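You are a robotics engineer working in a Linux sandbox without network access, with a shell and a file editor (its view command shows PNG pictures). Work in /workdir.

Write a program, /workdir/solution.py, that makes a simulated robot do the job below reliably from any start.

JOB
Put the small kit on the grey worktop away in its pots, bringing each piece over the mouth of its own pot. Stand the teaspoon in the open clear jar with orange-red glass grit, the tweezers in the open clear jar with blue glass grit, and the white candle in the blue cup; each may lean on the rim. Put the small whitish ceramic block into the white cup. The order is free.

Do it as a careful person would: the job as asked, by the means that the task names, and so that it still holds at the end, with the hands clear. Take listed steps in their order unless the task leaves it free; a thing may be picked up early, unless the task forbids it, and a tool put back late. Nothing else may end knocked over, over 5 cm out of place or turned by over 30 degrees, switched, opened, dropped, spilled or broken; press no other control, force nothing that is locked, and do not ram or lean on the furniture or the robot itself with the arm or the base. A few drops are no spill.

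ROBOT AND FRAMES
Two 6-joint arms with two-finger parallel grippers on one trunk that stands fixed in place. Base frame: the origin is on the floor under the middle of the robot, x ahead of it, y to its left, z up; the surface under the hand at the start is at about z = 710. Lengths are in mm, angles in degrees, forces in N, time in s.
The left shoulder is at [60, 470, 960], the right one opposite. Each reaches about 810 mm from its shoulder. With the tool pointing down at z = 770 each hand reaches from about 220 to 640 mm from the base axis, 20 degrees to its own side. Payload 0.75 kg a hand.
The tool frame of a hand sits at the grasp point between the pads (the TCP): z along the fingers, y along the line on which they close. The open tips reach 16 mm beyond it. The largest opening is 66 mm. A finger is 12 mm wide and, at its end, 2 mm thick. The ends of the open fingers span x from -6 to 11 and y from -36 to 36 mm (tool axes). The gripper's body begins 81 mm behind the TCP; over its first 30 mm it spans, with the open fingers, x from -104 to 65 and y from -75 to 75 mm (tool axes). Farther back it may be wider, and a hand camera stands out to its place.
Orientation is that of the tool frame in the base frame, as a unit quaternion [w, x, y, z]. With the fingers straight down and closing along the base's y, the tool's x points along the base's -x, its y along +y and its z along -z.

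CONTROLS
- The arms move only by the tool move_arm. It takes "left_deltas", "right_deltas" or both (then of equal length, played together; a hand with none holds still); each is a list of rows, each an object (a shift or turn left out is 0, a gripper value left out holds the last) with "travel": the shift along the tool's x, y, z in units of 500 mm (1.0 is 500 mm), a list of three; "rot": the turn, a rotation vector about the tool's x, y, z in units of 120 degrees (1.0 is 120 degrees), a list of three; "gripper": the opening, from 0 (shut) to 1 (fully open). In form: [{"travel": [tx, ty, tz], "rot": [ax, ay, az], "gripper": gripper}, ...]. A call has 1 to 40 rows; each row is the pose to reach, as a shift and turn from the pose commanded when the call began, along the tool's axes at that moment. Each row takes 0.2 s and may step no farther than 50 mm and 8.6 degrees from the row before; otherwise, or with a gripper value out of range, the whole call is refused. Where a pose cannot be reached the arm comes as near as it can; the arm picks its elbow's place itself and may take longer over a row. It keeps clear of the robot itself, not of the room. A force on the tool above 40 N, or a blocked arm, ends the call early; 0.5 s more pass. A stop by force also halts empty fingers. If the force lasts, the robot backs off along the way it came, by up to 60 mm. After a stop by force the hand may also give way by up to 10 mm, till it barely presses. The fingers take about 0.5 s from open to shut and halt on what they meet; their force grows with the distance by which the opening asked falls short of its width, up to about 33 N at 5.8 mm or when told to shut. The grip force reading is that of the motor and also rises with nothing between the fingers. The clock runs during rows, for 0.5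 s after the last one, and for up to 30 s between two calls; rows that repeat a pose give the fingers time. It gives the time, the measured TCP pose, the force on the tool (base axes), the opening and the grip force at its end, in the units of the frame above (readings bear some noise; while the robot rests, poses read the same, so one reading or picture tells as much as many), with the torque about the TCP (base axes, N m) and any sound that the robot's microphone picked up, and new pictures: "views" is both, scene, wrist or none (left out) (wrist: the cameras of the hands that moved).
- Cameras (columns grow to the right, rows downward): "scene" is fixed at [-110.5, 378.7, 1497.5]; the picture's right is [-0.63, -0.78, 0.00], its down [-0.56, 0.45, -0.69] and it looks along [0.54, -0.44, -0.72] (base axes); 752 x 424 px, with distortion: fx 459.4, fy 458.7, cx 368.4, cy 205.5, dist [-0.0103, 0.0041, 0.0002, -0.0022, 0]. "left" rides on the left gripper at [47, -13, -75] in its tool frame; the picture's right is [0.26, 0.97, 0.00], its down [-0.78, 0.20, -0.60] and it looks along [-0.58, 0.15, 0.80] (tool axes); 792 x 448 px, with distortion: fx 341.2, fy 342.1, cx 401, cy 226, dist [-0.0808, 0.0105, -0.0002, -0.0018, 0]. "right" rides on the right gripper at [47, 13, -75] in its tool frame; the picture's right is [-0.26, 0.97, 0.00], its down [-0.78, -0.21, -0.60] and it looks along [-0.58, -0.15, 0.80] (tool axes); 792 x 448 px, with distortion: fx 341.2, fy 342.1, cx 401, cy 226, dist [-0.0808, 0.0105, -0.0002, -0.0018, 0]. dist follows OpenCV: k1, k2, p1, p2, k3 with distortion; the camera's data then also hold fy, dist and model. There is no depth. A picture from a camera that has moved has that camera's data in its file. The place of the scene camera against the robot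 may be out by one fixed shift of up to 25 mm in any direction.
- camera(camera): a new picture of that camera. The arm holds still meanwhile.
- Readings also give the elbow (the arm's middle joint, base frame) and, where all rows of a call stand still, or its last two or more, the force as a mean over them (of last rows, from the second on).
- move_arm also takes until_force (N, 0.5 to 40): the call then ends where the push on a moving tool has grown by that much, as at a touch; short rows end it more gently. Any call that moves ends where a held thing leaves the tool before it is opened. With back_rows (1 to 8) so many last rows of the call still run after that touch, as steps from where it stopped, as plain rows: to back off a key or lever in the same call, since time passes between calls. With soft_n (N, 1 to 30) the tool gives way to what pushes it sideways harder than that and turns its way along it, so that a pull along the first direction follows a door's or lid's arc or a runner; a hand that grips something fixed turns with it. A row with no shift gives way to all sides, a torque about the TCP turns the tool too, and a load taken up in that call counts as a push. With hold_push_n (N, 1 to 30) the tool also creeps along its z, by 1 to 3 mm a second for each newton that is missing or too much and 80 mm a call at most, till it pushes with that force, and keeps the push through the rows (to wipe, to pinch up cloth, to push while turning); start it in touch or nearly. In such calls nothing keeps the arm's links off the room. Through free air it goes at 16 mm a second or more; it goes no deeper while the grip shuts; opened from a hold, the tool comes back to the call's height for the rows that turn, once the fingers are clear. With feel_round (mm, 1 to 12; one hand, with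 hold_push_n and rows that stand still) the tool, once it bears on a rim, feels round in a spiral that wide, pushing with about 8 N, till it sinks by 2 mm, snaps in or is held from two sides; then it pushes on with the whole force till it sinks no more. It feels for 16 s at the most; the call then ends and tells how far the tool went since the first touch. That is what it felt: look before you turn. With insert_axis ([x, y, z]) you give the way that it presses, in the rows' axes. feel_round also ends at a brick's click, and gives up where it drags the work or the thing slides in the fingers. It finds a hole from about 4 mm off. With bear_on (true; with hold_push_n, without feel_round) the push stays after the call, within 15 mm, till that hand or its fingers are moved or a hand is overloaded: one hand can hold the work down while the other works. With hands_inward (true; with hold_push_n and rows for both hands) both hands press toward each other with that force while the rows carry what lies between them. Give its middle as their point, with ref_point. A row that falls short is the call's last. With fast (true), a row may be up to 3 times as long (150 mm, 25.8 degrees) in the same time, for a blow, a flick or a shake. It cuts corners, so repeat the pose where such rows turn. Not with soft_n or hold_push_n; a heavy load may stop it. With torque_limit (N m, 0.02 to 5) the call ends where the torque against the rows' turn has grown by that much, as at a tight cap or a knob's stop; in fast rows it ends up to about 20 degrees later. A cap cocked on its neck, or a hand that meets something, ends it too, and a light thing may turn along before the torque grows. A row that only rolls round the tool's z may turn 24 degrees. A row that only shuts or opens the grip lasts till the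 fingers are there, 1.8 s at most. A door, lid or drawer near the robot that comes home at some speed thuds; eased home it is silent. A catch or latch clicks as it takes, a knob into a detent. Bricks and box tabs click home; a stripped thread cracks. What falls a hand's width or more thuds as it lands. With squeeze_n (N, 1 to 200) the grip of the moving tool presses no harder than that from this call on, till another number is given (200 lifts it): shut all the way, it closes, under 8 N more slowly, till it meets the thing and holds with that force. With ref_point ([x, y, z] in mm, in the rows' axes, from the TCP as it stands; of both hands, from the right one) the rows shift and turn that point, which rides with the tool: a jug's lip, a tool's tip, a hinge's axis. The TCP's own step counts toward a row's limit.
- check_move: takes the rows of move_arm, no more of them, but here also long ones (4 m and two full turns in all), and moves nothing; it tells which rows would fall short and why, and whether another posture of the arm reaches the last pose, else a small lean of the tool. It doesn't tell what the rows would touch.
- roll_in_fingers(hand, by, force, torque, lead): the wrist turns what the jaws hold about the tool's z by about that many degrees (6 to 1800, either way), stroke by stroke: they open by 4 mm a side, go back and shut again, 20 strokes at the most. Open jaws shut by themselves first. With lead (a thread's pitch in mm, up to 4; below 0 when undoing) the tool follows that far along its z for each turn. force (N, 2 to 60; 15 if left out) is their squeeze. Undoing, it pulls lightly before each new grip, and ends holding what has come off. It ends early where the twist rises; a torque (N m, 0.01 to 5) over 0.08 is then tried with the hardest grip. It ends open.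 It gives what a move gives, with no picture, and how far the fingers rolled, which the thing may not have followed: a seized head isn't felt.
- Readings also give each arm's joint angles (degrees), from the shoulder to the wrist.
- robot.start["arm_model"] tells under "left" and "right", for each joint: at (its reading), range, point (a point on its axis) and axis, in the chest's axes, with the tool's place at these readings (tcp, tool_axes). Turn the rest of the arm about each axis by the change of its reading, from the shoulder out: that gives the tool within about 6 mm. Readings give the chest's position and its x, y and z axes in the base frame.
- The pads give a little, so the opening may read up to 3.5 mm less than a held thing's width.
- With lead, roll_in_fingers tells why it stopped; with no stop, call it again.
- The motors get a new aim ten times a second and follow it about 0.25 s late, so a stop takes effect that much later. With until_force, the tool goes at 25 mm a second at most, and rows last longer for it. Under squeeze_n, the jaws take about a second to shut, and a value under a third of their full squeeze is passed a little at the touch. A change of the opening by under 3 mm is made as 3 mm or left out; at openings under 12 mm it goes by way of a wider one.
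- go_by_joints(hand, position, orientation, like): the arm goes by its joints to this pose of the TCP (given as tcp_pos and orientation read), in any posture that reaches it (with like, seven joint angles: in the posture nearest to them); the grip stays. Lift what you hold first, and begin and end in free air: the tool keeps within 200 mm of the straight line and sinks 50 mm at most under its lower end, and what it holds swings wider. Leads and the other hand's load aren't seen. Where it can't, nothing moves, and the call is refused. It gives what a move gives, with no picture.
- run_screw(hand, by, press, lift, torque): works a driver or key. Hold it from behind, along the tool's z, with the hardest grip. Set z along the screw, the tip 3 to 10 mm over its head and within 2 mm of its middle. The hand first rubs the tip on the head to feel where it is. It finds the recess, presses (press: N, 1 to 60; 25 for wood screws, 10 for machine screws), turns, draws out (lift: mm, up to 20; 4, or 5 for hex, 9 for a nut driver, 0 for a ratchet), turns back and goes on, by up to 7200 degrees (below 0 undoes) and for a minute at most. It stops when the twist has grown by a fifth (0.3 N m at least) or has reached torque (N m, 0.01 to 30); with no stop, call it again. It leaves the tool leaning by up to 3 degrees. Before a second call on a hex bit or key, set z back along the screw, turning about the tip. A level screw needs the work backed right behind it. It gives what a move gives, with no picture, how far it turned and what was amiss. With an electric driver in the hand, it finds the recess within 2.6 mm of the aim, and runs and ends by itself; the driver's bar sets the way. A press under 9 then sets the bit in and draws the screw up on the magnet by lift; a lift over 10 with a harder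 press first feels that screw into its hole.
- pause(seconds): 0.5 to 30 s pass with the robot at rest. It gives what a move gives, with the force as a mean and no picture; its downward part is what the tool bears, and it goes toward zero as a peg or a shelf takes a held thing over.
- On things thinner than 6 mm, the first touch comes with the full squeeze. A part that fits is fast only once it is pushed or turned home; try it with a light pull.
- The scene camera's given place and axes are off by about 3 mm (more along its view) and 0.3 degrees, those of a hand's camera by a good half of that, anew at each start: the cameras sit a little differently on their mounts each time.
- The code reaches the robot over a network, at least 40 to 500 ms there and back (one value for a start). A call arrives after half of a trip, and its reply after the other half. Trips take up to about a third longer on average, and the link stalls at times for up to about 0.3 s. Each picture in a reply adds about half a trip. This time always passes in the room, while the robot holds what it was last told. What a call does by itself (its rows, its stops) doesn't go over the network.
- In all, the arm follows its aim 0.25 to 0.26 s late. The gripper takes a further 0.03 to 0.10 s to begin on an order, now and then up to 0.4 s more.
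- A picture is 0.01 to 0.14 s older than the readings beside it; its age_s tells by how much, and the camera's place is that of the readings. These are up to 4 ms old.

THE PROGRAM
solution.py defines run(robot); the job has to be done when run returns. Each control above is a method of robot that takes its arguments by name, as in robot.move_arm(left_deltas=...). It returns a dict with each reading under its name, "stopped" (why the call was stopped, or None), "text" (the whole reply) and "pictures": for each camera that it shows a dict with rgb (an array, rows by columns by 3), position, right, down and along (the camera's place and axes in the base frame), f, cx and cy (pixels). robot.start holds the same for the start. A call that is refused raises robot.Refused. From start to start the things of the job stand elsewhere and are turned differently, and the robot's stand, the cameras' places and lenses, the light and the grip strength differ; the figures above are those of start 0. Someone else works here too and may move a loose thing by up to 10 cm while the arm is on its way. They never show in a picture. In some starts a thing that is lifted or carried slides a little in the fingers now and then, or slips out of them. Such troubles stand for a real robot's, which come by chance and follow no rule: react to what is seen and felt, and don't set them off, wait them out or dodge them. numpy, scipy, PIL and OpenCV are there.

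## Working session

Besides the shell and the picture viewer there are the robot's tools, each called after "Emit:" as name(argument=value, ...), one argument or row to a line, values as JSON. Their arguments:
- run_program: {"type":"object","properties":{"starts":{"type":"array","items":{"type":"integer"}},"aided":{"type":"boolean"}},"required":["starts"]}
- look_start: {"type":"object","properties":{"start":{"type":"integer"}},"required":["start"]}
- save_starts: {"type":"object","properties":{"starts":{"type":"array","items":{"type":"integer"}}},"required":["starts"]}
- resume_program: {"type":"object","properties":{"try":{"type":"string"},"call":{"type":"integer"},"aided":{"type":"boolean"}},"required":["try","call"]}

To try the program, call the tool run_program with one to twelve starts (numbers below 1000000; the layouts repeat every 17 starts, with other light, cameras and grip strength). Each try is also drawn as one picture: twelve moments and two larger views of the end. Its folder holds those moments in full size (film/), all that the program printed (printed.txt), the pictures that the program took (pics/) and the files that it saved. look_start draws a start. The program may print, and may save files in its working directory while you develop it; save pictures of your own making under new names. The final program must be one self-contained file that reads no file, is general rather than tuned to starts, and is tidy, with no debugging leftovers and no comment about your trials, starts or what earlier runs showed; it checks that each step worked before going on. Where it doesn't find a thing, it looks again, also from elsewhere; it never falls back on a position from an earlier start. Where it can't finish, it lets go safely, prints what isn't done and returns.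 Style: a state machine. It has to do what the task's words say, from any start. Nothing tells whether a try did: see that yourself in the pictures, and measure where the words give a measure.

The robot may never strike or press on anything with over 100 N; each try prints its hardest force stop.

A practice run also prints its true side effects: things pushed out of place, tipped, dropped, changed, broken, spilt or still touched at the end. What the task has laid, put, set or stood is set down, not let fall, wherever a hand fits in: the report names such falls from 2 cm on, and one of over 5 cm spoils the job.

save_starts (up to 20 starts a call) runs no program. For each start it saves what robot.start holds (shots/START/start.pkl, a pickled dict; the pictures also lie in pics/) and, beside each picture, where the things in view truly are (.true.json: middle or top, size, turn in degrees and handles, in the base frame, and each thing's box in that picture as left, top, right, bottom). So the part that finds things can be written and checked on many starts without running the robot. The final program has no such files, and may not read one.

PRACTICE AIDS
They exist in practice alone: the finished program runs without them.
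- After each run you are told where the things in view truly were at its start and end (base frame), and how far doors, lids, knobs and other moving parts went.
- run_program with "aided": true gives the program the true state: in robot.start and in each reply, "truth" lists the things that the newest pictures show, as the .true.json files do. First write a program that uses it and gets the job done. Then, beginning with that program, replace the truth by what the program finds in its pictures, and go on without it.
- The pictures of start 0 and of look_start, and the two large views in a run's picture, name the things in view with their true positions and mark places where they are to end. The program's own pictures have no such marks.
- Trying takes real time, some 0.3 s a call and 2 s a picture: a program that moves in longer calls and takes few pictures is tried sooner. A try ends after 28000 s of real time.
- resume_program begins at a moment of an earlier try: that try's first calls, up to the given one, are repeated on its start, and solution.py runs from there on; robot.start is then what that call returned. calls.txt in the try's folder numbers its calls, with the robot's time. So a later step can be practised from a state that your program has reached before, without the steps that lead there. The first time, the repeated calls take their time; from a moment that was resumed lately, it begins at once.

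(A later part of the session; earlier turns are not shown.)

```bash
cd /workdir && cat src/p40_bench.py
```

```text
# ------------------------------------------------------------------ the things and the room

@dataclass(eq=False)
class Thing:
    """A piece or a pot. `pos` is its middle on the worktop, None while that is not known.

    `forms` hold the attributes for each way in which it may be found lying or standing.
    """
    name: str
    shape: Shape
    length: float
    width: float
    height: float
    pos: np.ndarray = None
    yaw: float = 0.0
    CONTRAST, SEEN, FAINT, RIVAL, ASTRAY = 0.62, 0.15, 0.25, 0.04, 13

    def __post_init__(self):
        self.forms, self.excused = [{"shape": self.shape}], {}

    def put(self, place, lengthwise=True):
        """Note a place (x, y, yaw); without `lengthwise`, the thing's place along its length is kept."""
        pos, axis = np.r_[place[:2], TABLE_Z], heading(place[2])
        if self.pos is None or norm(self.pos - pos) > 14:
            self.excused = {}
        self.pos, self.yaw = pos if lengthwise else pos + axis * ((self.pos - pos) @ axis), place[2]

    def distance(self, points):
        offset = points - self.pos
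        axis, half = heading(self.yaw), (self.length - self.width) / 2
        beside = offset - np.clip(offset @ axis, -half, half)[..., None] * axis
        return edge_distance(norm(beside[..., :2]) - self.width / 2, offset[..., 2] - self.height)

    def solids(self):
        return self.shape.solids(self.pos, euler("Z", self.yaw))


@dataclass(eq=False)
class Pot(Thing):
    mouth: float = 0.0
    floor: float = 0.0
    content: Thing = None
    CONTRAST, SEEN, FAINT, RIVAL, ASTRAY = 0.48, 0.6, 0.2, 0.45, 10

    def cone(self):
        """The height and the top radius of the room that a piece leaning in the pot may take."""
        if self.content is None or self.content.standing:
            return self.height, self.mouth
        lean = np.arctan2(1.7 * self.mouth, self.height - self.floor)
        return self.floor + self.content.span, self.content.span * np.sin(lean) - 0.4 * self.mouth

    def distance(self, points):
        top, radius = self.cone()
        offset = points - self.pos
        beside = norm(offset[..., :2]) - radius * np.minimum(offset[..., 2] / top, 1)
        return np.minimum(super().distance(points), edge_distance(beside, offset[..., 2] - top))

    def solids(self):
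        top, radius = self.cone()
        rim = ring(self.pos + self.height * UP, self.width / 2)
        return [np.r_[ring(self.pos, self.width / 2), rim], np.r_[rim, ring(self.pos + top * UP, radius / 2)]]


@dataclass(eq=False)
class Piece(Thing):
    """`girth` bounds the opening of a good grip. `grips` lead straight to the pot; `shifts`
    only serve to lay the piece elsewhere. The first of the grips is the best. A piece that is
    not `standing` is turned on end. `gape` is the opening that lets it go in its pot, and its
    foot is first aimed `drop` over the pot's floor."""
    pot: Pot = None
    girth: tuple = ()
    gape: float = 0.0
    grips: np.ndarray = None
    shifts: np.ndarray = None
    standing: bool = False
    drop: float = 2.0
    tries: int = 0
    shifted: int = 0

    @property
    def span(self):
        return self.height if self.standing else self.length


def edge_distance(a, b):
    """Distance from a solid, given the distances from two of its square-meeting faces."""
    return np.hypot(np.maximum(a, 0), np.maximum(b, 0)) + np.minimum(np.maximum(a, b), 0)


def box_points(low, high, step=22.0):
    axes = [np.linspace(a, b, int(np.ceil((b - a) / step)) + 1) for a, b in zip(low, high)]
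    points = grid(*axes)
    return points[((points == low) | (points == high)).any(1)]


HAND_BOXES = [box_points((-28, -77, -98), (28, 77, -73)), box_points((30, -25, -95), (66, 25, -70)),
              box_points((-115, -30, -145), (-35, 30, -90))]
HAND_BALLS = np.array([(0, 0, -5, 42), (0, 0, -50, 62), (0, 52, -85, 42), (0, -52, -85, 42),
                       (48, 0, -82, 34), (-75, 0, -118, 58)], float)


def finger_parts(opening):
    """Corners of the convex parts of both fingers, in the tool frame."""
    blade = [(-5, -1, 19), (8, -1, 19), (-5, 2, 19), (8, 2, 19),
             (21, 0, -38), (21, 20, -38), (-22, 0, -47), (-22, 20, -47)]
    knuckle = [(x, y, z) for x, z in ((28, -44), (29, -52), (22, -66), (-24, -47), (-24, -66))
               for y in (0, 25)]
    return [(np.array(part) + [0, opening / 2, 0]) * [1, side, 1]
            for part in (blade, knuckle) for side in (1, -1)]


def hand_points(opening):
    """Points on the hand's skin; `opening` may be an array."""
    points, sides = [], []
    for z in np.arange(17.0, -70.0, -12.0):
        back, front, thick = (np.interp(-z, (-17, 42), ends) for ends in ((-4, -25), (7, 28), (2, 22)))
        for x in (back, (back + front) / 2, front):
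            points += [(x, side * y, z) for side in (1, -1) for y in (0, thick)]
            sides += [(0, side / 2, 0) for side in (1, 1, -1, -1)]
    body = np.concatenate(HAND_BOXES)
    return np.r_[points, body] + np.multiply.outer(opening, np.r_[sides, 0 * body])


def arm_balls(arm, q):
    """Centres and radii of balls that cover the upper arm, the forearm and the wrist."""
    elbow, wrist, tcp, _ = arm.links(q)
    spots = ([(arm.shoulder, elbow, t) for t in (0.6, 0.8, 1.0)]
             + [(elbow, wrist, t) for t in (0.2, 0.4, 0.6, 0.8, 1.0)]
             + [(wrist, tcp, t) for t in (0.2, 0.4)])
    return np.stack([a + t * (b - a) for a, b, t in spots], -2), np.array([55.0] * 4 + [45.0] * 6)


def all_balls(arm, q):
    centres, radii = arm_balls(arm, q)
    return (np.concatenate([centres, carried(HAND_BALLS[:, :3], *arm.pose_at(q))], -2),
            np.r_[radii, HAND_BALLS[:, 3]])


def arm_parts(arm, q, opening):
    """Convex sets of points that together cover the arm and its hand."""
    ball = unit(grid(*[(-1, 0, 1)] * 3))
    return ([carried(part, *arm.pose_at(q)) for part in finger_parts(opening) + HAND_BOXES]
            + [centre + radius * ball for centre, radius in zip(*arm_balls(arm, q))])


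def ball_gaps(points, radii, balls):
    """For each point with its radius, the gap to the nearest of the balls."""
    return (norm(points[..., None, :] - balls[0]) - balls[1]).min(-1) - radii


class Bench:
    """What is known of the room, and how near a posture of an arm comes to it."""

    PLATE_X, PLATE_Z, HALF_WIDTH, HALF_CLEAR = 178.0, 838.0, 660.0, 600.0

    def __init__(self, arms, things):
        self.arms, self.things = arms, things
        self.shelf_x, self.edge_x = np.inf, None

    def with_only(self, things):
        bench = Bench(self.arms, things)
        bench.shelf_x, bench.edge_x = self.shelf_x, self.edge_x
        return bench

    def plate_distance(self, points):
        return edge_distance(points[..., 0] - self.PLATE_X, points[..., 2] - self.PLATE_Z)

    def distance(self, points, ignore=()):
        """Distance from the shelves, the robot's plate and the things; not from the worktop."""
        x, y, z = np.moveaxis(points, -1, 0)
        distances = [self.shelf_x - x, self.plate_distance(points),
                     edge_distance(self.HALF_WIDTH - abs(y), z - 1050)]
        distances += [thing.distance(points) for thing in self.things
                      if thing.pos is not None and thing not in ignore]
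        return np.min(distances, 0)

    def clearance(self, arm, q, opening, load=None, ignore=(), others=None):
        """The least gap round the arm, its hand and its load, for joint values (..., 6).

        The fingertips may touch the worktop. `others` are postures of the other arm to keep
        clear of, by default its present one.
        """
        q = np.nan_to_num(q)
        pos, rot = arm.pose_at(q)
        local = hand_points(opening)
        hand = carried(local, pos, rot)
        centres, radii = arm_balls(arm, q)
        forearm = centres[..., 3:7, :]
        gaps = [self.distance(hand, ignore), hand[..., 2] - TABLE_Z + 50 * (local[..., 2] > -20),
                self.plate_distance(carried(local, *arm.pose_at(q - arm.zero))),
                self.distance(centres, ignore) - radii, centres[..., 2] - TABLE_Z - radii,
                norm(carried(np.array([(-115.0, 0, -145)]), pos, rot) - forearm) - 50]
        balls = all_balls(arm, q)
        if load is not None:
            held = carried(load.points(), pos, rot)
            gaps += [self.distance(held, ignore) - load.radius, held[..., 2] - TABLE_Z]
            balls = (np.concatenate([balls[0], held], -2), np.r_[balls[1], [load.radius] * held.shape[-2]])
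        for posture in [arm.partner.q] if others is None else others:
            gaps.append(ball_gaps(*balls, all_balls(arm.partner, posture)) - 10)
        return np.concatenate(gaps, -1).min(-1)

    def travel_gaps(self, arm, q):
        """For postures (n, 6): the clearance in free air; the gap that the load keeps if it swings
        down in the fingers; and how far it is from the worktop's edge, should it slip out."""
        pos = arm.pose_at(q)[0]
        gaps = np.full((len(q), 3), 99.0)
        gaps[:, 0] = np.minimum(self.clearance(arm, q, arm.opening, arm.hold), pos[:, 2] - TABLE_Z - 40)
        if arm.hold:
            hanging = pos[:, None] - np.linspace(0, norm(arm.hold.points()).max(), 5)[:, None] * UP
            gaps[:, 1] = np.minimum(self.distance(hanging) - arm.hold.radius, hanging[..., 2] - TABLE_Z).min(1)
            gaps[:, 2] = carried(arm.hold.points(), *arm.pose_at(q))[..., 0].mean(1) - self.edge_x
        return gaps
```

```bash
cd /workdir && cat src/p45_sight.py
```

```text
# ------------------------------------------------------------------ finding things

class Sheet:
    """A view redrawn on a plane, in log colours. The plane's normal is the third axis."""

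    STEP = 1.5

    def __init__(self, view, origin, axes, size):
        self.origin, self.axes = origin, axes
        self.eye = (view.pos - origin) @ axes
        rows, columns = np.indices([int(side / self.STEP) for side in size]) * self.STEP
        self.points = origin + rows[..., None] * axes[:, 0] + columns[..., None] * axes[:, 1]
        local = (self.points - view.pos) @ view.rot
        pixels = view.pixels(local).astype(np.float32)
        blur = np.clip(0.3 * self.STEP * view.focal[0] / abs(self.eye[2]), 0.5, 2.0)
        rgb = cv2.GaussianBlur(view.rgb.astype(np.float32), None, blur)
        self.colour = np.log(cv2.remap(rgb, pixels, None, cv2.INTER_LINEAR, borderMode=cv2.BORDER_REPLICATE) + 8)
        self.shown = cv2.remap(view.free, pixels, None, cv2.INTER_NEAREST) > 0
        self.shown &= (local[..., 2] > 20) & (norm(local) < 3 * abs(self.eye[2]))
        self.valid, self.cues = self.shown, {}

    def cells(self, points):
        """Where the camera sees points against the plane, as row and column."""
        offset = (points - self.origin) @ self.axes - self.eye
        depth = np.maximum(-offset[..., 2:] / self.eye[2], 0.05)
        return (self.eye[:2] + offset[..., :2] / depth) / self.STEP

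    def sample(self, values, points):
        """A map's values where points of shape (n, m, 3) are seen; 0 where they are hidden."""
        image = (self.valid * values).astype(np.float32)
        cells = self.cells(points)[..., ::-1].astype(np.float32)
        return np.concatenate([cv2.remap(image, cells[k:k + 30000], None, cv2.INTER_LINEAR)
                               for k in range(0, len(cells), 30000)])

    def hide(self, solids):
        self.valid = self.shown & ~self.silhouette(solids, 4)

    def silhouette(self, solids, margin=0.0):
        mask = np.zeros(self.shown.shape, np.uint8)
        for solid in solids:
            hull = cv2.convexHull(np.round(16 * self.cells(solid)[:, ::-1]).astype(np.int32))
            cv2.fillConvexPoly(mask, hull, 1, shift=4)
            if margin:
                cv2.polylines(mask, [hull], True, 1, int(2 * margin / self.STEP), shift=4)
        return mask > 0

    def relief(self, values, reach):
        """The values less the median of the valid cells within reach; a chequer cancels the others."""
        low = values[self.valid].min(initial=9)
        chequer = 255 * (np.indices(self.valid.shape).sum(0) % 2)[..., None]
        levels = np.where(self.valid[..., None], np.clip((values - low) * 60, 1, 254).round(), chequer)
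        median = cv2.medianBlur(levels.astype(np.uint8), 2 * int(reach / self.STEP) + 1)
        return values - low - cv2.blur(median.astype(np.float32), (6, 6)).reshape(values.shape) / 60


def ramp(values, low, high):
    return np.clip((values - low) / (high - low), 0, 1)


def find_furniture(bench, points, views):
    """The shelves' front from the feature points, and the worktop's edge from its step in brightness."""
    high = points[(points[:, 2] > TABLE_Z + 140) & (abs(points[:, 1]) < bench.HALF_WIDTH) & (points[:, 0] > 450)]
    if len(high) < 20:
        raise Trouble("the shelves were not found")
    bench.shelf_x = np.percentile(high[:, 0], 3)
    front = bench.shelf_x - 402
    steps = []
    for view in views:
        sheet = Sheet(view, np.array([front, -500, TABLE_Z]), np.eye(3), (52, 1000))
        light, both = sheet.colour.mean(2), sheet.shown[2:] & sheet.shown[:-2]
        steps.append(np.ma.array(np.minimum(abs(light[2:] - light[:-2]), 0.4), mask=~both))
    bench.edge_x = front + Sheet.STEP * (1 + np.ma.concatenate(steps, 1).mean(1).argmax())


def worktop_sheet(bench, view):
    """A view on the worktop's plane, with a map from 0 to 1 for each cue."""
    front = bench.edge_x + 6
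    sheet = Sheet(view, np.array([front, -bench.HALF_CLEAR, TABLE_Z]), np.eye(3),
                  (bench.shelf_x - 5 - front, 2 * bench.HALF_CLEAR))
    contrast = sheet.relief(sheet.colour, 75)
    light = contrast.mean(2)
    fine = sheet.relief(light[..., None], 21)[..., 0]
    shade = np.clip(light, -0.6, 0)
    red = contrast[..., 0] - contrast[..., 1] + 0.1 * shade
    yellow = contrast[..., 1] - contrast[..., 2] + 0.05 * shade
    label = ramp(light, 0.15, 0.3) / 2
    bright = np.maximum(ramp(light, 0.1, 0.3), ramp(yellow - abs(red) / 3, 0.025, 0.065))
    sheet.cues = {
        "orange": np.maximum(ramp(red, 0.25, 0.45), label),
        "blue": np.maximum(ramp(-yellow, 0.06, 0.14) * ramp(-red, 0.05, 0.12), label),
        "teal": ramp(-red, 0.05, 0.12) * ramp(yellow, -0.14, -0.07),
        "pale": bright * ramp(red, -0.17, -0.13) * ramp(-red, -0.25, -0.15),
        "light": ramp(light, -1.3, 1.3),
        "black": ramp(-light, 0.6, 1.1),
        "metal": np.maximum(ramp(yellow + red / 2, 0.04, 0.1), ramp(abs(fine), 0.1, 0.3))}
    return sheet


def match(sheets, shape, pos, rot, pars, count=None):
    """How well the shape fits at each of these poses; `count` thins out its sample points.

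    A point scores nothing if hidden, else from -1 to 1 less the par of inner or of outer points.
    """
    total = np.zeros(len(pos))
    points = sum(len(inner) for _, inner, _ in shape.samples)
    stride = 1 if count is None else points // count | 1
    for cue, inner, outer in shape.samples:
        weights, offsets = ((1, -1), (0, 0)) if cue == "light" else ((1, -0.5), pars)
        for local, weight, par in zip((inner, outer), weights, offsets):
            world = carried(local[::stride], pos, rot).astype(np.float32)
            for sheet in sheets:
                total += sheet.sample(weight * (2 * sheet.cues[cue] - 1) - abs(weight) * par, world).sum(1)
    return total * stride / points


def judge(sheets, shape, pos, rot):
    """By how much the shape stands out from its surroundings (0 to 1), and how many times it is seen."""
    solids, cues = shape.solids(pos, rot), sorted({cue for cue, _ in shape.parts if cue})
    points = carried(np.concatenate([inner for _, inner, _ in shape.samples]), pos, rot)
    sums = np.zeros((len(cues), 4))
    for sheet in sheets:
        around = ~sheet.silhouette(solids, 3) & sheet.valid
        for k, cue in enumerate(cues):
            own = [solid for solid, part in zip(solids, shape.parts) if part[0] == cue]
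            inside = sheet.cues[cue][sheet.silhouette(own) & sheet.valid]
            outside = sheet.cues[cue][sheet.silhouette(own, 11) & around]
            sums[k] += inside.sum(), len(inside), outside.sum(), len(outside)
    contrast = sums[:, 0] / (sums[:, 1] + 10) - sums[:, 2] / (sums[:, 3] + 10)
    weight = np.minimum(sums[:, 1], 100)
    return contrast @ weight / (weight.sum() + 1e-9), sum(sheet.sample(1, points[None]).mean() for sheet in sheets)


def climb(score, start, spans, rounds=4):
    """The best values near `start`, by grids that shrink round the best point."""
    steps = grid(*[np.linspace(-span, span, 7 if span else 1) for span in spans])
    steps = steps[np.argsort(norm(steps), kind="stable")]
    for k in range(rounds):
        values = start + steps * 0.4 ** k
        start = values[np.argmax(score(values))]
    return start


def on_worktop(places):
    """Poses for rows of x, y and yaw."""
    return places * [1, 1, 0] + TABLE_Z * UP, euler("Z", places[..., 2])


@dataclass
class Sighting:
    """A place (x, y, yaw) with its match, its contrast and the number of times it is seen."""
    place: np.ndarray
    score: float
    contrast: float
    seen: float


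def refine(sheets, shape, place, span, stay=0.0):
    """The best place within `span` mm and degrees; `stay` is the cost of straying that far."""
    def score(places):
        return match(sheets, shape, *on_worktop(places), (0.6, 0.6)) - stay * norm((places - place) / span) ** 2

    best = climb(score, place, (span, span, span if shape.turn else 0))
    return Sighting(best, score(best[None])[0], *judge(sheets, shape, *on_worktop(best)))


def search(sheets, shape):
    """The best few places of the shape anywhere in the sheets, each also turned end for end."""
    spots = sheets[0].points[::2, ::2].reshape(-1, 3)
    cue, inner, _ = shape.samples[-1]
    middle = (spots + inner.mean(0) * UP).astype(np.float32)
    votes = sum(sheet.sample(2 * sheet.cues[cue] - 1, middle.reshape(-1, 1, 3))[:, 0] for sheet in sheets)
    spots = spots[np.argsort(-votes)[:min(1500, (votes > -0.3).sum() + 1)]]
    yaws = np.arange(0, max(shape.turn, 1), 6.0)
    places = np.c_[np.repeat(spots[:, :2], len(yaws), 0), np.tile(yaws, len(spots))]
    rots = np.tile(euler("Z", yaws), (len(spots), 1, 1))
    scores = match(sheets, shape, np.repeat(spots, len(yaws), 0), rots, (0, 0), 45)
    found = []
    for _ in range(4):
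        best = places[np.argmax(scores)]
        scores[(norm(places[:, :2] - best[:2]) < 25) & (abs(wrap(places[:, 2] - best[2])) < 100)] = -99
        rough = refine(sheets, shape, best, 8)
        if rough.contrast > 0.35:
            found += [refine(sheets, shape, rough.place + [0, 0, turn], 6) for turn in {0, shape.turn / 2}]
    return found


def hide_others(bench, sheets, thing):
    solids = [solid for other in bench.things if other is not thing and other.pos is not None
              for solid in other.solids()]
    for sheet in sheets:
        sheet.hide(solids)


def find(bench, sheets, thing):
    """Search the sheets for a thing in each of its forms; note its place and return True if it's there."""
    hide_others(bench, sheets, thing)
    needed = min(1.5, 0.6 * len(sheets))
    found = [(sighting, form) for form in thing.forms for sighting in search(sheets, form["shape"])
             if sighting.contrast * min(1, sighting.seen / needed) > thing.CONTRAST]
    if not found:
        note("lost", thing.name)  #dev
        return False
    best, form = max(found, key=lambda pair: pair[0].score / pair[0].seen)
    note("find", thing.name, [f is form for f in thing.forms].index(True), best.place, np.array([best.score, 10 * best.contrast, best.seen]))  #dev
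    vars(thing).update(form)
    thing.put(best.place)
    return True


def recheck(bench, sheet, thing, stage):
    """The sighting of a thing near its known place, None if too little of it shows in the sheet.

    Raises Moved if it is faint there or fits better elsewhere. So that a misleading view can't hold
    up the job, a doubt of that size is excused at the same stage while the thing stays put.
    """
    hide_others(bench, [sheet], thing)
    place = np.r_[thing.pos[:2], thing.yaw]
    sighting = refine([sheet], thing.shape, place, 9, 0.12)
    if sighting.seen < thing.SEEN:
        return None
    shifts = grid(np.arange(-100, 101, 4), np.arange(-100, 101, 4), (0,)) @ euler("Z", thing.yaw).T
    rivals = np.r_[[sighting.place], sighting.place + shifts[norm(shifts) > 15]]
    scores = match([sheet], thing.shape, *on_worktop(rivals), (0.3, 0.6))
    doubt = max(thing.FAINT - sighting.contrast, scores[1:].max() - scores[0] - thing.RIVAL,
                (norm(sighting.place[:2] - place[:2]) - thing.ASTRAY) / 20)
    note("recheck", thing.name, stage, sighting.place - place, sighting.contrast, float(sighting.seen), float(scores[1:].max() - scores[0]), "DOUBT" * int(doubt > 0))  #dev
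    if doubt > thing.excused.get(stage, 0):
        thing.excused[stage] = doubt + 0.05
        raise Moved(f"the {thing.name} is not where it was")
    return sighting


def upright_sheets(views, middle, normal):
    """Two views from one place on the upright plane through `middle`; valid is what both show."""
    across = np.cross(UP, normal)
    frame = middle - 170 * across - 210 * UP, np.array([across, UP, normal]).T, (340, 420)
    old, new = (Sheet(view, *frame) for view in views)
    new.valid = new.shown = new.shown & old.shown
    return old, new


def looks_unmoved(before, after, pot):
    """Whether the fine detail of the pot's lower part is where it was in an earlier view from that place."""
    old, new = upright_sheets((before, after), pot.pos, unit((after.pos - pot.pos) * [1, 1, 0]))
    base = ring(pot.pos, pot.width / 2)
    inside = new.valid & new.silhouette([np.r_[base, base + 50 * UP]])
    a, b = ((cv2.GaussianBlur(sheet.colour, None, 1) - cv2.GaussianBlur(sheet.colour, None, 3))[inside]
            for sheet in (old, new))
    note("unmoved", inside.sum(), float((a * b).sum() / ((a * a).sum() + 1e-9)))  #dev
    return inside.sum() < 400 or (a * b).sum() > 0.4 * (a * a).sum()


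def change_sheet(before, after, middle, normal, piece):
    """An upright sheet whose cues mark changes as narrow as the piece; hue counts more, as shadows leave it."""
    old, sheet = upright_sheets((before, after), middle, normal)
    narrow = sheet.relief(sheet.colour - old.colour, min(1.5 * piece.height + 2, 45))
    light = narrow.mean(2)
    change = np.hypot(light, 3 * norm(narrow - light[..., None]))
    low = 0.03 + np.median(change[sheet.valid])
    sheet.cues = dict.fromkeys(("black", "metal", "pale"), ramp(change, low, 0.06 + 2 * low))
    return sheet


def fit_upright(sheet, shape, pos, rot, pivot, spans):
    """Fit a shape that is about upright, by a swing about the pivot, a slide down and a side shift.

    Returns these three, the shape's contrast and how much of it is seen.
    """
    across, _, normal = sheet.axes.T

    def poses(values):
        turn = turn_matrix(values[..., :1] * normal)
        offset = (turn @ (pos - pivot - values[..., 1:2] * UP)[..., None])[..., 0]
        return pivot + offset + values[..., 2:] * across, turn @ rot

    def score(values):
        return match([sheet], shape, *poses(values), (0, 0)) - np.tanh(abs(values) / (8, 15, 8)) @ (0.03, 0.02, 0.02)

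    values = grid(*[np.arange(-span, span + 1, step) for span, step in zip(spans, (2, 6, 4))])
    best = climb(score, values[np.argmax(score(values))], (2, 4, 3))
    note("upright", best, *map(float, judge([sheet], shape, *poses(best))))  #dev
    return *best, *judge([sheet], shape, *poses(best))
```

```bash
cd /workdir && cat src/p50_plan.py
```

```text
# ------------------------------------------------------------------ planning

REACH, LEAN, OPENING, PENALTY = 1, 3, 5, 6
GOOD_MERIT = 8.0
JOINT_WEIGHTS = np.array([2, 2, 2, 1, 1, 0.5])


@dataclass
class Hold:
    """How a piece sits in a hand, in tool axes: its frame, its foot and the way from top to foot."""
    piece: Piece
    pos: np.ndarray
    rot: np.ndarray
    foot: np.ndarray
    axis: np.ndarray

    @property
    def radius(self):
        return self.piece.width / 2

    def points(self):
        return self.foot - np.linspace(0, self.piece.span, 9)[:, None] * self.axis

    @property
    def pivot(self):
        return self.foot - self.axis * (self.foot @ self.axis)

    def swung(self, turn):
        """The hold after the piece has turned about the grip."""
        shift = self.pivot - turn @ self.pivot
        return Hold(self.piece, turn @ self.pos + shift, turn @ self.rot, turn @ self.foot + shift, turn @ self.axis)

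    def upright(self, foot, yaw):
        """The tool's pose that stands the piece on this point."""
        tilt = np.degrees(np.arctan2(self.axis[0], self.axis[2]))
        rot = euler("Z", yaw) @ TOOL_DOWN @ euler("Y", -tilt)
        return foot - rot @ self.foot, rot


@dataclass
class Plan:
    """A straight move down, as postures from its top to its end, and how good it is."""
    merit: float = -np.inf
    arm: Arm = None
    postures: np.ndarray = None
    grip: np.ndarray = None
    shifting: bool = False


def grasp_poses(piece, grips, middle=None, yaw=None):
    """The tool's poses for grips, and the foot and axis of the piece in the base frame.

    A grip is a row of: which end is the foot, the distance from the foot, the tool's tilt toward
    the foot, its lean to the side, whether it is turned half round, the opening and a penalty.
    """
    middle, yaw = (piece.pos, piece.yaw) if middle is None else (middle, yaw)
    end, reach, tilt, lean, flip, opening, _ = np.moveaxis(grips, -1, 0)
    yaw = yaw + end * (90 if piece.standing else 180)
    rot = euler("Z", yaw + 180) @ TOOL_DOWN @ euler("XYZ", lean, tilt, 180 * flip)
    if piece.standing:
        return middle + reach[..., None] * UP, rot, middle, -UP
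    axis = heading(yaw)
    foot = middle + axis * piece.length / 2 + UP * piece.height / 2
    tips = carried(FINGERTIPS + np.multiply.outer(opening / 2, FINGERTIPS * [0, 1, 0]), np.zeros(3), rot)
    pos = foot - reach[..., None] * axis - tips.mean(-2)
    pos[..., 2] = TABLE_Z - tips[..., 2].min(-1)
    return pos, rot, foot, axis


def hold_for(piece, grip):
    pos, rot, foot, axis = grasp_poses(piece, grip, UP * TABLE_Z, 0.0)
    return Hold(piece, (UP * TABLE_Z - pos) @ rot, rot.T, (foot - pos) @ rot, axis @ rot)


def rate(bench, arm, pos, rot, height, opening, ignore, start):
    """Merits and postures for straight moves down to these poses from `height` above them.

    The merit is the clearance in mm, less some points for a long way from the posture `start`,
    and for coming near a joint's stop, a stretched elbow or a straight wrist.
    """
    line = pos[:, None] + np.array([height, height / 2, 0])[:, None] * UP
    q = np.stack([arm.solve(line, rot[:, None], branch) for branch in (1, -1)], 1)
    with np.errstate(invalid="ignore"):
        bend = np.minimum(abs(q[..., 4]), abs(q[..., 4] - arm.zero[4]))
        ease = np.min([arm.leeway(q) - 4, 2 * (bend - 8), q[..., 2] - arm.crank - 22], 0).min(-1)
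        ease = np.minimum(ease, 30 - abs(np.diff(q, axis=2)).max((2, 3)))
        effort = 0.3 * np.maximum(16 - ease, 0) + norm((q[:, :, 0] - start) * JOINT_WEIGHTS) / 100
        effort = np.where(ease > 0, effort, np.inf)
    q, effort = q[np.arange(len(q)), effort.argmin(1)], effort.min(1)
    gap, able = np.zeros(len(q)), np.isfinite(effort)
    if able.any():
        opening = np.broadcast_to(opening, len(q))[able, None]
        gap[able] = bench.clearance(arm, q[able], opening, ignore=ignore, others=[arm.partner.home]).min(-1)
    return np.where(gap > 3, np.minimum(gap, 20) + 0.1 * np.minimum(gap, 50) - effort, -np.inf), q


def rate_grips(bench, arm, piece, grips, middle=None, yaw=None):
    pos, rot, _, _ = grasp_poses(piece, grips, middle, yaw)
    merit, q = rate(bench, arm, pos, rot, HOVER, grips[:, OPENING], [piece], arm.q if arm.hold else arm.home)
    return merit - grips[:, PENALTY], q


def plan_place(bench, arm, hold, start, yaws=np.arange(0.0, 360.0, 10.0)):
    """From over the pot's mouth down to its floor."""
    piece, pot = hold.piece, hold.piece.pot
    depth = pot.floor + piece.drop
    pos, rot = hold.upright(pot.pos + depth * UP, yaws)
    merit, q = rate(bench, arm, pos, rot, pot.height + OVER_RIM - depth, piece.gape,
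                    [piece, pot] if piece.standing else [piece], start)
    return Plan(merit.max(), arm, q[np.argmax(merit)])


def plan_pick(bench, piece):
    """The best pick, judged together with the placing that its hold allows."""
    best = Plan()
    for arm in bench.arms:
        merits, postures = rate_grips(bench, arm, piece, piece.grips)
        for k in np.argsort(-merits):
            if merits[k] <= best.merit:
                break
            grip = piece.grips[k]
            placing = plan_place(bench, arm, hold_for(piece, grip), postures[k, 0])
            merit = min(merits[k], placing.merit - grip[PENALTY])
            if merit > best.merit:
                best = Plan(merit, arm, postures[k], grip)
    return best


def plan_shift(bench, piece):
    """The best pick that only serves to lay the piece elsewhere."""
    plans = []
    for arm in bench.arms:
        merits, postures = rate_grips(bench, arm, piece, piece.shifts)
        k = np.argmax(merits)
        plans.append(Plan(merits[k], arm, postures[k], piece.shifts[k], shifting=True))
    return max(plans, key=lambda plan: plan.merit)


def plan_grip(bench, piece):
    """A pick that leads straight to the pot if there is a good one, else the better of the two kinds."""
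    direct = plan_pick(bench, piece)
    if direct.merit >= GOOD_MERIT:
        return direct
    shift = plan_shift(bench, piece)
    return shift if shift.merit - 3 - 4 * piece.shifted > direct.merit else direct


def plan_lay(bench, arm, piece, grip):
    """Where to lay a held piece so that it can be gripped well; also returns its place and yaw."""
    spots = grid(np.arange(bench.edge_x + 50, bench.shelf_x - 60, 35), np.arange(-455, 456, 35),
                 np.arange(0, 360, 30))
    middle, yaw = np.c_[spots[:, :2], np.full(len(spots), TABLE_Z)], spots[:, 2]
    body = middle[:, None] + heading(yaw)[:, None] * np.linspace(-0.5, 0.5, 5)[:, None] * piece.length
    room = np.minimum(bench.distance(body, [piece]), body[..., 0] - bench.edge_x).min(1)
    cost = norm(middle - arm.pos) / 40 + np.maximum(70 - room, 0) / 5
    keep = [k for k in np.argsort(cost) if room[k] > 30][:400]
    middle, yaw, cost = middle[keep], yaw[keep], cost[keep]
    merits, postures = rate_grips(bench, arm, piece, np.tile(grip, (len(keep), 1)), middle, yaw)
    again = np.full(len(keep), -np.inf)
    for other, flip in itertools.product(bench.arms, (0, 1)):
        best = np.r_[piece.grips[0, :4], flip, piece.grips[0, OPENING], 0]
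        placing = plan_place(bench, other, hold_for(piece, best), other.home).merit
        if placing > GOOD_MERIT:
            picking, _ = rate_grips(bench, other, piece, np.tile(best, (len(keep), 1)), middle, yaw)
            again = np.maximum(again, np.minimum(picking, placing))
    total = np.minimum(merits + grip[PENALTY], 18) + np.clip(again, -20, 22) - cost
    if not np.isfinite(total).any():
        raise Trouble(f"no spot to lay the {piece.name}")
    k = np.argmax(total)
    return Plan(merits[k], arm, postures[k], grip), middle[k], yaw[k]


def plan_watch(bench, placing, piece, shunned):
    """Postures, best first, from which the other hand sees the pot and the piece over it from the side.

    `shunned` are places of the camera that have not served.
    """
    holder, arm, pot = placing.arm, placing.arm.partner, piece.pot
    foot = pot.pos + (pot.height + OVER_RIM) * UP
    top = foot + piece.span * UP
    middle = (pot.pos + top) / 2
    sights = np.r_[np.linspace(pot.pos, top, 6), np.linspace(foot, (foot + top) / 2, 5),
                   ring(pot.pos, pot.width / 2, 4), ring(foot + 25 * UP, 55, 4)]
    turn, distance, slope, spin, nod = grid(np.arange(0, 360, 15), (250, 310, 380), (24, 38),
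                                            np.arange(0, 360, 45), (8, 16, 23)).T
    gaze = euler("ZYZ", turn, 90 + slope, spin) @ euler("X", -nod)
    eye = middle - distance[:, None] * euler("ZY", turn, 90 + slope)[..., 2]
    rot = gaze @ arm.camera.tool_rot.T
    pos = eye - rot @ arm.camera.tool_pos
    pixels = arm.camera.pixels((sights - eye[:, None]) @ gaze).astype(np.float32)
    shown = cv2.remap(arm.camera.free, pixels, None, cv2.INTER_NEAREST)
    aside = abs(unit(middle - eye) @ holder.pose_at(placing.postures[0])[1][:, 1])
    fit = np.all([shown.mean(1) > 0.6, aside > 0.45] + [norm(eye - place) > 110 for place in shunned], 0)
    ranked = []
    for branch in (1, -1):
        q = arm.solve(pos, rot, branch)
        good = np.flatnonzero(fit & (arm.leeway(q) > 4) & (abs(q[:, 4] - arm.zero[4]) > 10))
        if not len(good):
            continue
        q = q[good]
        gap = bench.clearance(arm, q, FULL_OPENING, others=[holder.q, *placing.postures])
        rays = sights + np.linspace(0.08, 0.8, 8)[:, None, None, None] * (eye[good, None] - sights)
        room = np.min([bench.distance(rays, [pot]), ball_gaps(rays, 0, all_balls(holder, holder.q)),
                       ball_gaps(rays, -15, all_balls(holder, placing.postures[0]))], 0)
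        merit = (np.minimum(gap, 50) + np.minimum(arm.leeway(q), 15) + 200 * (shown[good] * (room.min(0) > 5)).mean(1)
                 + 60 * np.minimum(aside[good], 0.75) - abs(q[:, 3]) / 10 - distance[good] / 12)
        ranked += zip(merit[gap > 20], q[gap > 20])
    return [q for _, q in sorted(ranked, key=lambda entry: -entry[0])]


def connect(start, goal, ways, free):
    """A path from start to goal by some of the ways, grown from both ends; None if there is none."""
    trees = [[start]], [[goal]]
    for way in ways:
        links = []
        for tree in trees:
            nearest = sorted(tree[1:], key=lambda path: norm((path[-1] - way) * JOINT_WEIGHTS))[:3]
            links.append(next((path + [way] for path in tree[:1] + nearest if free(path[-1], way)), None))
            if links[-1]:
                tree.append(links[-1])
        if all(links):
            path, short = links[0] + links[1][-2::-1], [0]
            while short[-1] < len(path) - 1:
                short.append(next((k for k in range(len(path) - 1, short[-1] + 1, -1)
                                   if free(path[short[-1]], path[k])), short[-1] + 1))
            return [path[k] for k in short[1:]]
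    return None


def route(bench, arm, goal):
    """Postures that lead to the goal through free air; if possible, with a load that may swing or drop."""
    def free(a, b):
        return (bench.travel_gaps(arm, np.linspace(a, b, int(abs(b - a).max() / 4) + 2)) >= needed).all()

    ends = bench.travel_gaps(arm, np.array([arm.q, goal]))
    if arm.leeway(goal) < 0 or ends[1, 0] < 0:
        raise Trouble(f"no room for the {arm.name} arm")
    chance = np.random.default_rng(0)
    spread = np.array([15, 20, 20, 30, 30, 30]) * chance.random((2000, 1)) * 2.5
    ways = arm.q + chance.random((2000, 1)) * (goal - arm.q) + chance.normal(size=(2000, 6)) * spread
    ways = ways[arm.leeway(ways) > 5]
    ways = ways[np.argsort(norm((ways - arm.q) * JOINT_WEIGHTS) + norm((ways - goal) * JOINT_WEIGHTS))]
    for wanted, count in (((22, 10, 50), 150), ((22, -999, -999), 150), ((10, -999, -999), 600)):
        needed = np.minimum(wanted, ends.min(0) - 3)
        if free(arm.q, goal):
            return [goal]
        roomy = ways[(bench.travel_gaps(arm, ways) > needed + 5).all(1)]
        path = connect(arm.q, goal, np.r_[roomy[:count // 2], chance.permutation(roomy)[:count // 2]], free)
        if path:
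            note("route", len(path), wanted)  #dev
            return path
    raise Trouble(f"no free way for the {arm.name} arm")


def travel(bench, arm, goal):
    for way in route(bench, arm, goal):
        legs = int((abs(way - arm.q) / [35, 35, 35, 70, 60, 100]).max()) + 1
        for q in np.linspace(arm.q, way, legs + 1)[1:]:
            arm.swing(q)


def park(bench, arm):
    if abs(arm.q - arm.home).max() > 4:
        travel(bench, arm, arm.home)


def rise(bench, arm):
    """Lift the hand straight up till it is in free air, as far as the arm reaches."""
    line = arm.pos + np.arange(0.0, 170.0, 10.0)[:, None] * UP
    way = arm.solve(line, arm.rot, np.sign(arm.q[4]))
    smooth = np.r_[True, abs(np.diff(way, axis=0)).max(1) < 12]
    way = way[np.cumprod((arm.leeway(way) > 0) & smooth) > 0]
    if len(way) > 1:
        gaps = bench.travel_gaps(arm, way)
        height = np.minimum(gaps[:, 1] + 8, line[:len(way), 2] - TABLE_Z - HOVER + 18)
        arm.follow(way[1:np.argmax(np.minimum(gaps[:, 0], 18) + np.minimum(height, 18) / 10) + 1])


def grip_table(ends, reaches, tilts, leans, openings, weights, penalty=0.0):
    """All grips of these values. Each list begins with its best; straying from it costs by the weights."""
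    rows = grid(ends, reaches, tilts, leans, (0, 1), openings)
    return np.c_[rows, abs(rows - rows[0])[:, [1, 2, 3, 5]] @ weights + penalty]


def make_things():
    """The pieces in the order in which they are put away, and all things from the plainest to the faintest."""
    orange = Pot("jar with orange-red grit", grit_shape("orange"), 67, 67, 114, mouth=29, floor=9)
    blue = Pot("jar with blue grit", grit_shape("blue"), 67, 67, 114, mouth=29, floor=9)
    blue_cup = Pot("blue cup", cup_shape("teal"), 76, 76, 56, mouth=33, floor=4)
    white_cup = Pot("white cup", cup_shape("pale"), 76, 76, 56, mouth=33, floor=4)
    steep, tilts, leans = (15, 10, 20, 25, 30), (0, -8, 8, -16, 16, -24, 24, -32, 32), (0, -10, 10, -20, 20)
    tweezers = Piece(
        "tweezers", TWEEZERS, 159, 18, 5, pot=blue, girth=(0.8, 18), gape=34,
        grips=np.r_[grip_table((0,), (124,), steep, (0,), (28,), (0, 0.2, 0, 0)),
                    grip_table((0,), (150,), steep, (0,), (33,), (0, 0.2, 0, 0), 4),
                    grip_table((1,), (128,), steep, (0,), (28,), (0, 0.2, 0, 0), 5)],
        shifts=np.r_[grip_table((0,), (90, 75, 65, 55, 42), tilts, leans, (30, 22), (0.03, 0.08, 0.3, 0.15)),
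                     grip_table((0,), (122, 105), tilts, (0,), (30, 21), (0, 0.08, 0, 0.15), 1)])
    teaspoon = Piece(
        "teaspoon", SPOON, 140, 29, 14, pot=orange, girth=(0.8, 12), gape=30,
        grips=grip_table((0,), (125, 129), (25, 15, 20, 30, 35), (0,), (28,), (1.2, 0.2, 0, 0)),
        shifts=grip_table((0,), (70, 55, 90, 110), tilts, leans, (28, 20), (0.05, 0.08, 0.3, 0.15)))
    candle = Piece(
        "candle", CANDLE, 134, 18, 18, pot=blue_cup, girth=(13, 20), gape=42,
        grips=grip_table((0,), (85, 75, 100), (25, 5, 10, 15, 20, 35), (0, -12, 12), (38,), (0.03, 0.1, 0.15, 0)),
        shifts=grip_table((0,), (65, 45, 85, 30), tilts, leans, (38, 30), (0.05, 0.08, 0.15, 0.15)))
    on_end = dict(shape=block_shape(90, 26, 50), length=37, width=37, height=50, drop=2,
                  grips=grip_table((0, 1), (48,), tilts, (0,), (46,), (0, 0.2, 0, 0)),
                  shifts=grip_table((0, 1), (48,), tilts + (-45, 45), (0,), (46, 39), (0, 0.1, 0, 0.15)))
    on_side = dict(shape=block_shape(180, 50, 26), length=56, width=32, height=26, drop=16,
                   grips=grip_table((0,), (28,), tilts, (0,), (46,), (0, 0.2, 0, 0)),
                   shifts=grip_table((0,), (26,), tilts + (-45, 45), leans, (46, 39), (0, 0.1, 0.2, 0.15)))
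    block = Piece("block", pot=white_cup, girth=(21, 28), gape=37, standing=True, **on_end)
    block.forms = [on_end, on_side]
    return ([tweezers, teaspoon, block, candle],
            [orange, blue, blue_cup, white_cup, candle, block, tweezers, teaspoon])
```

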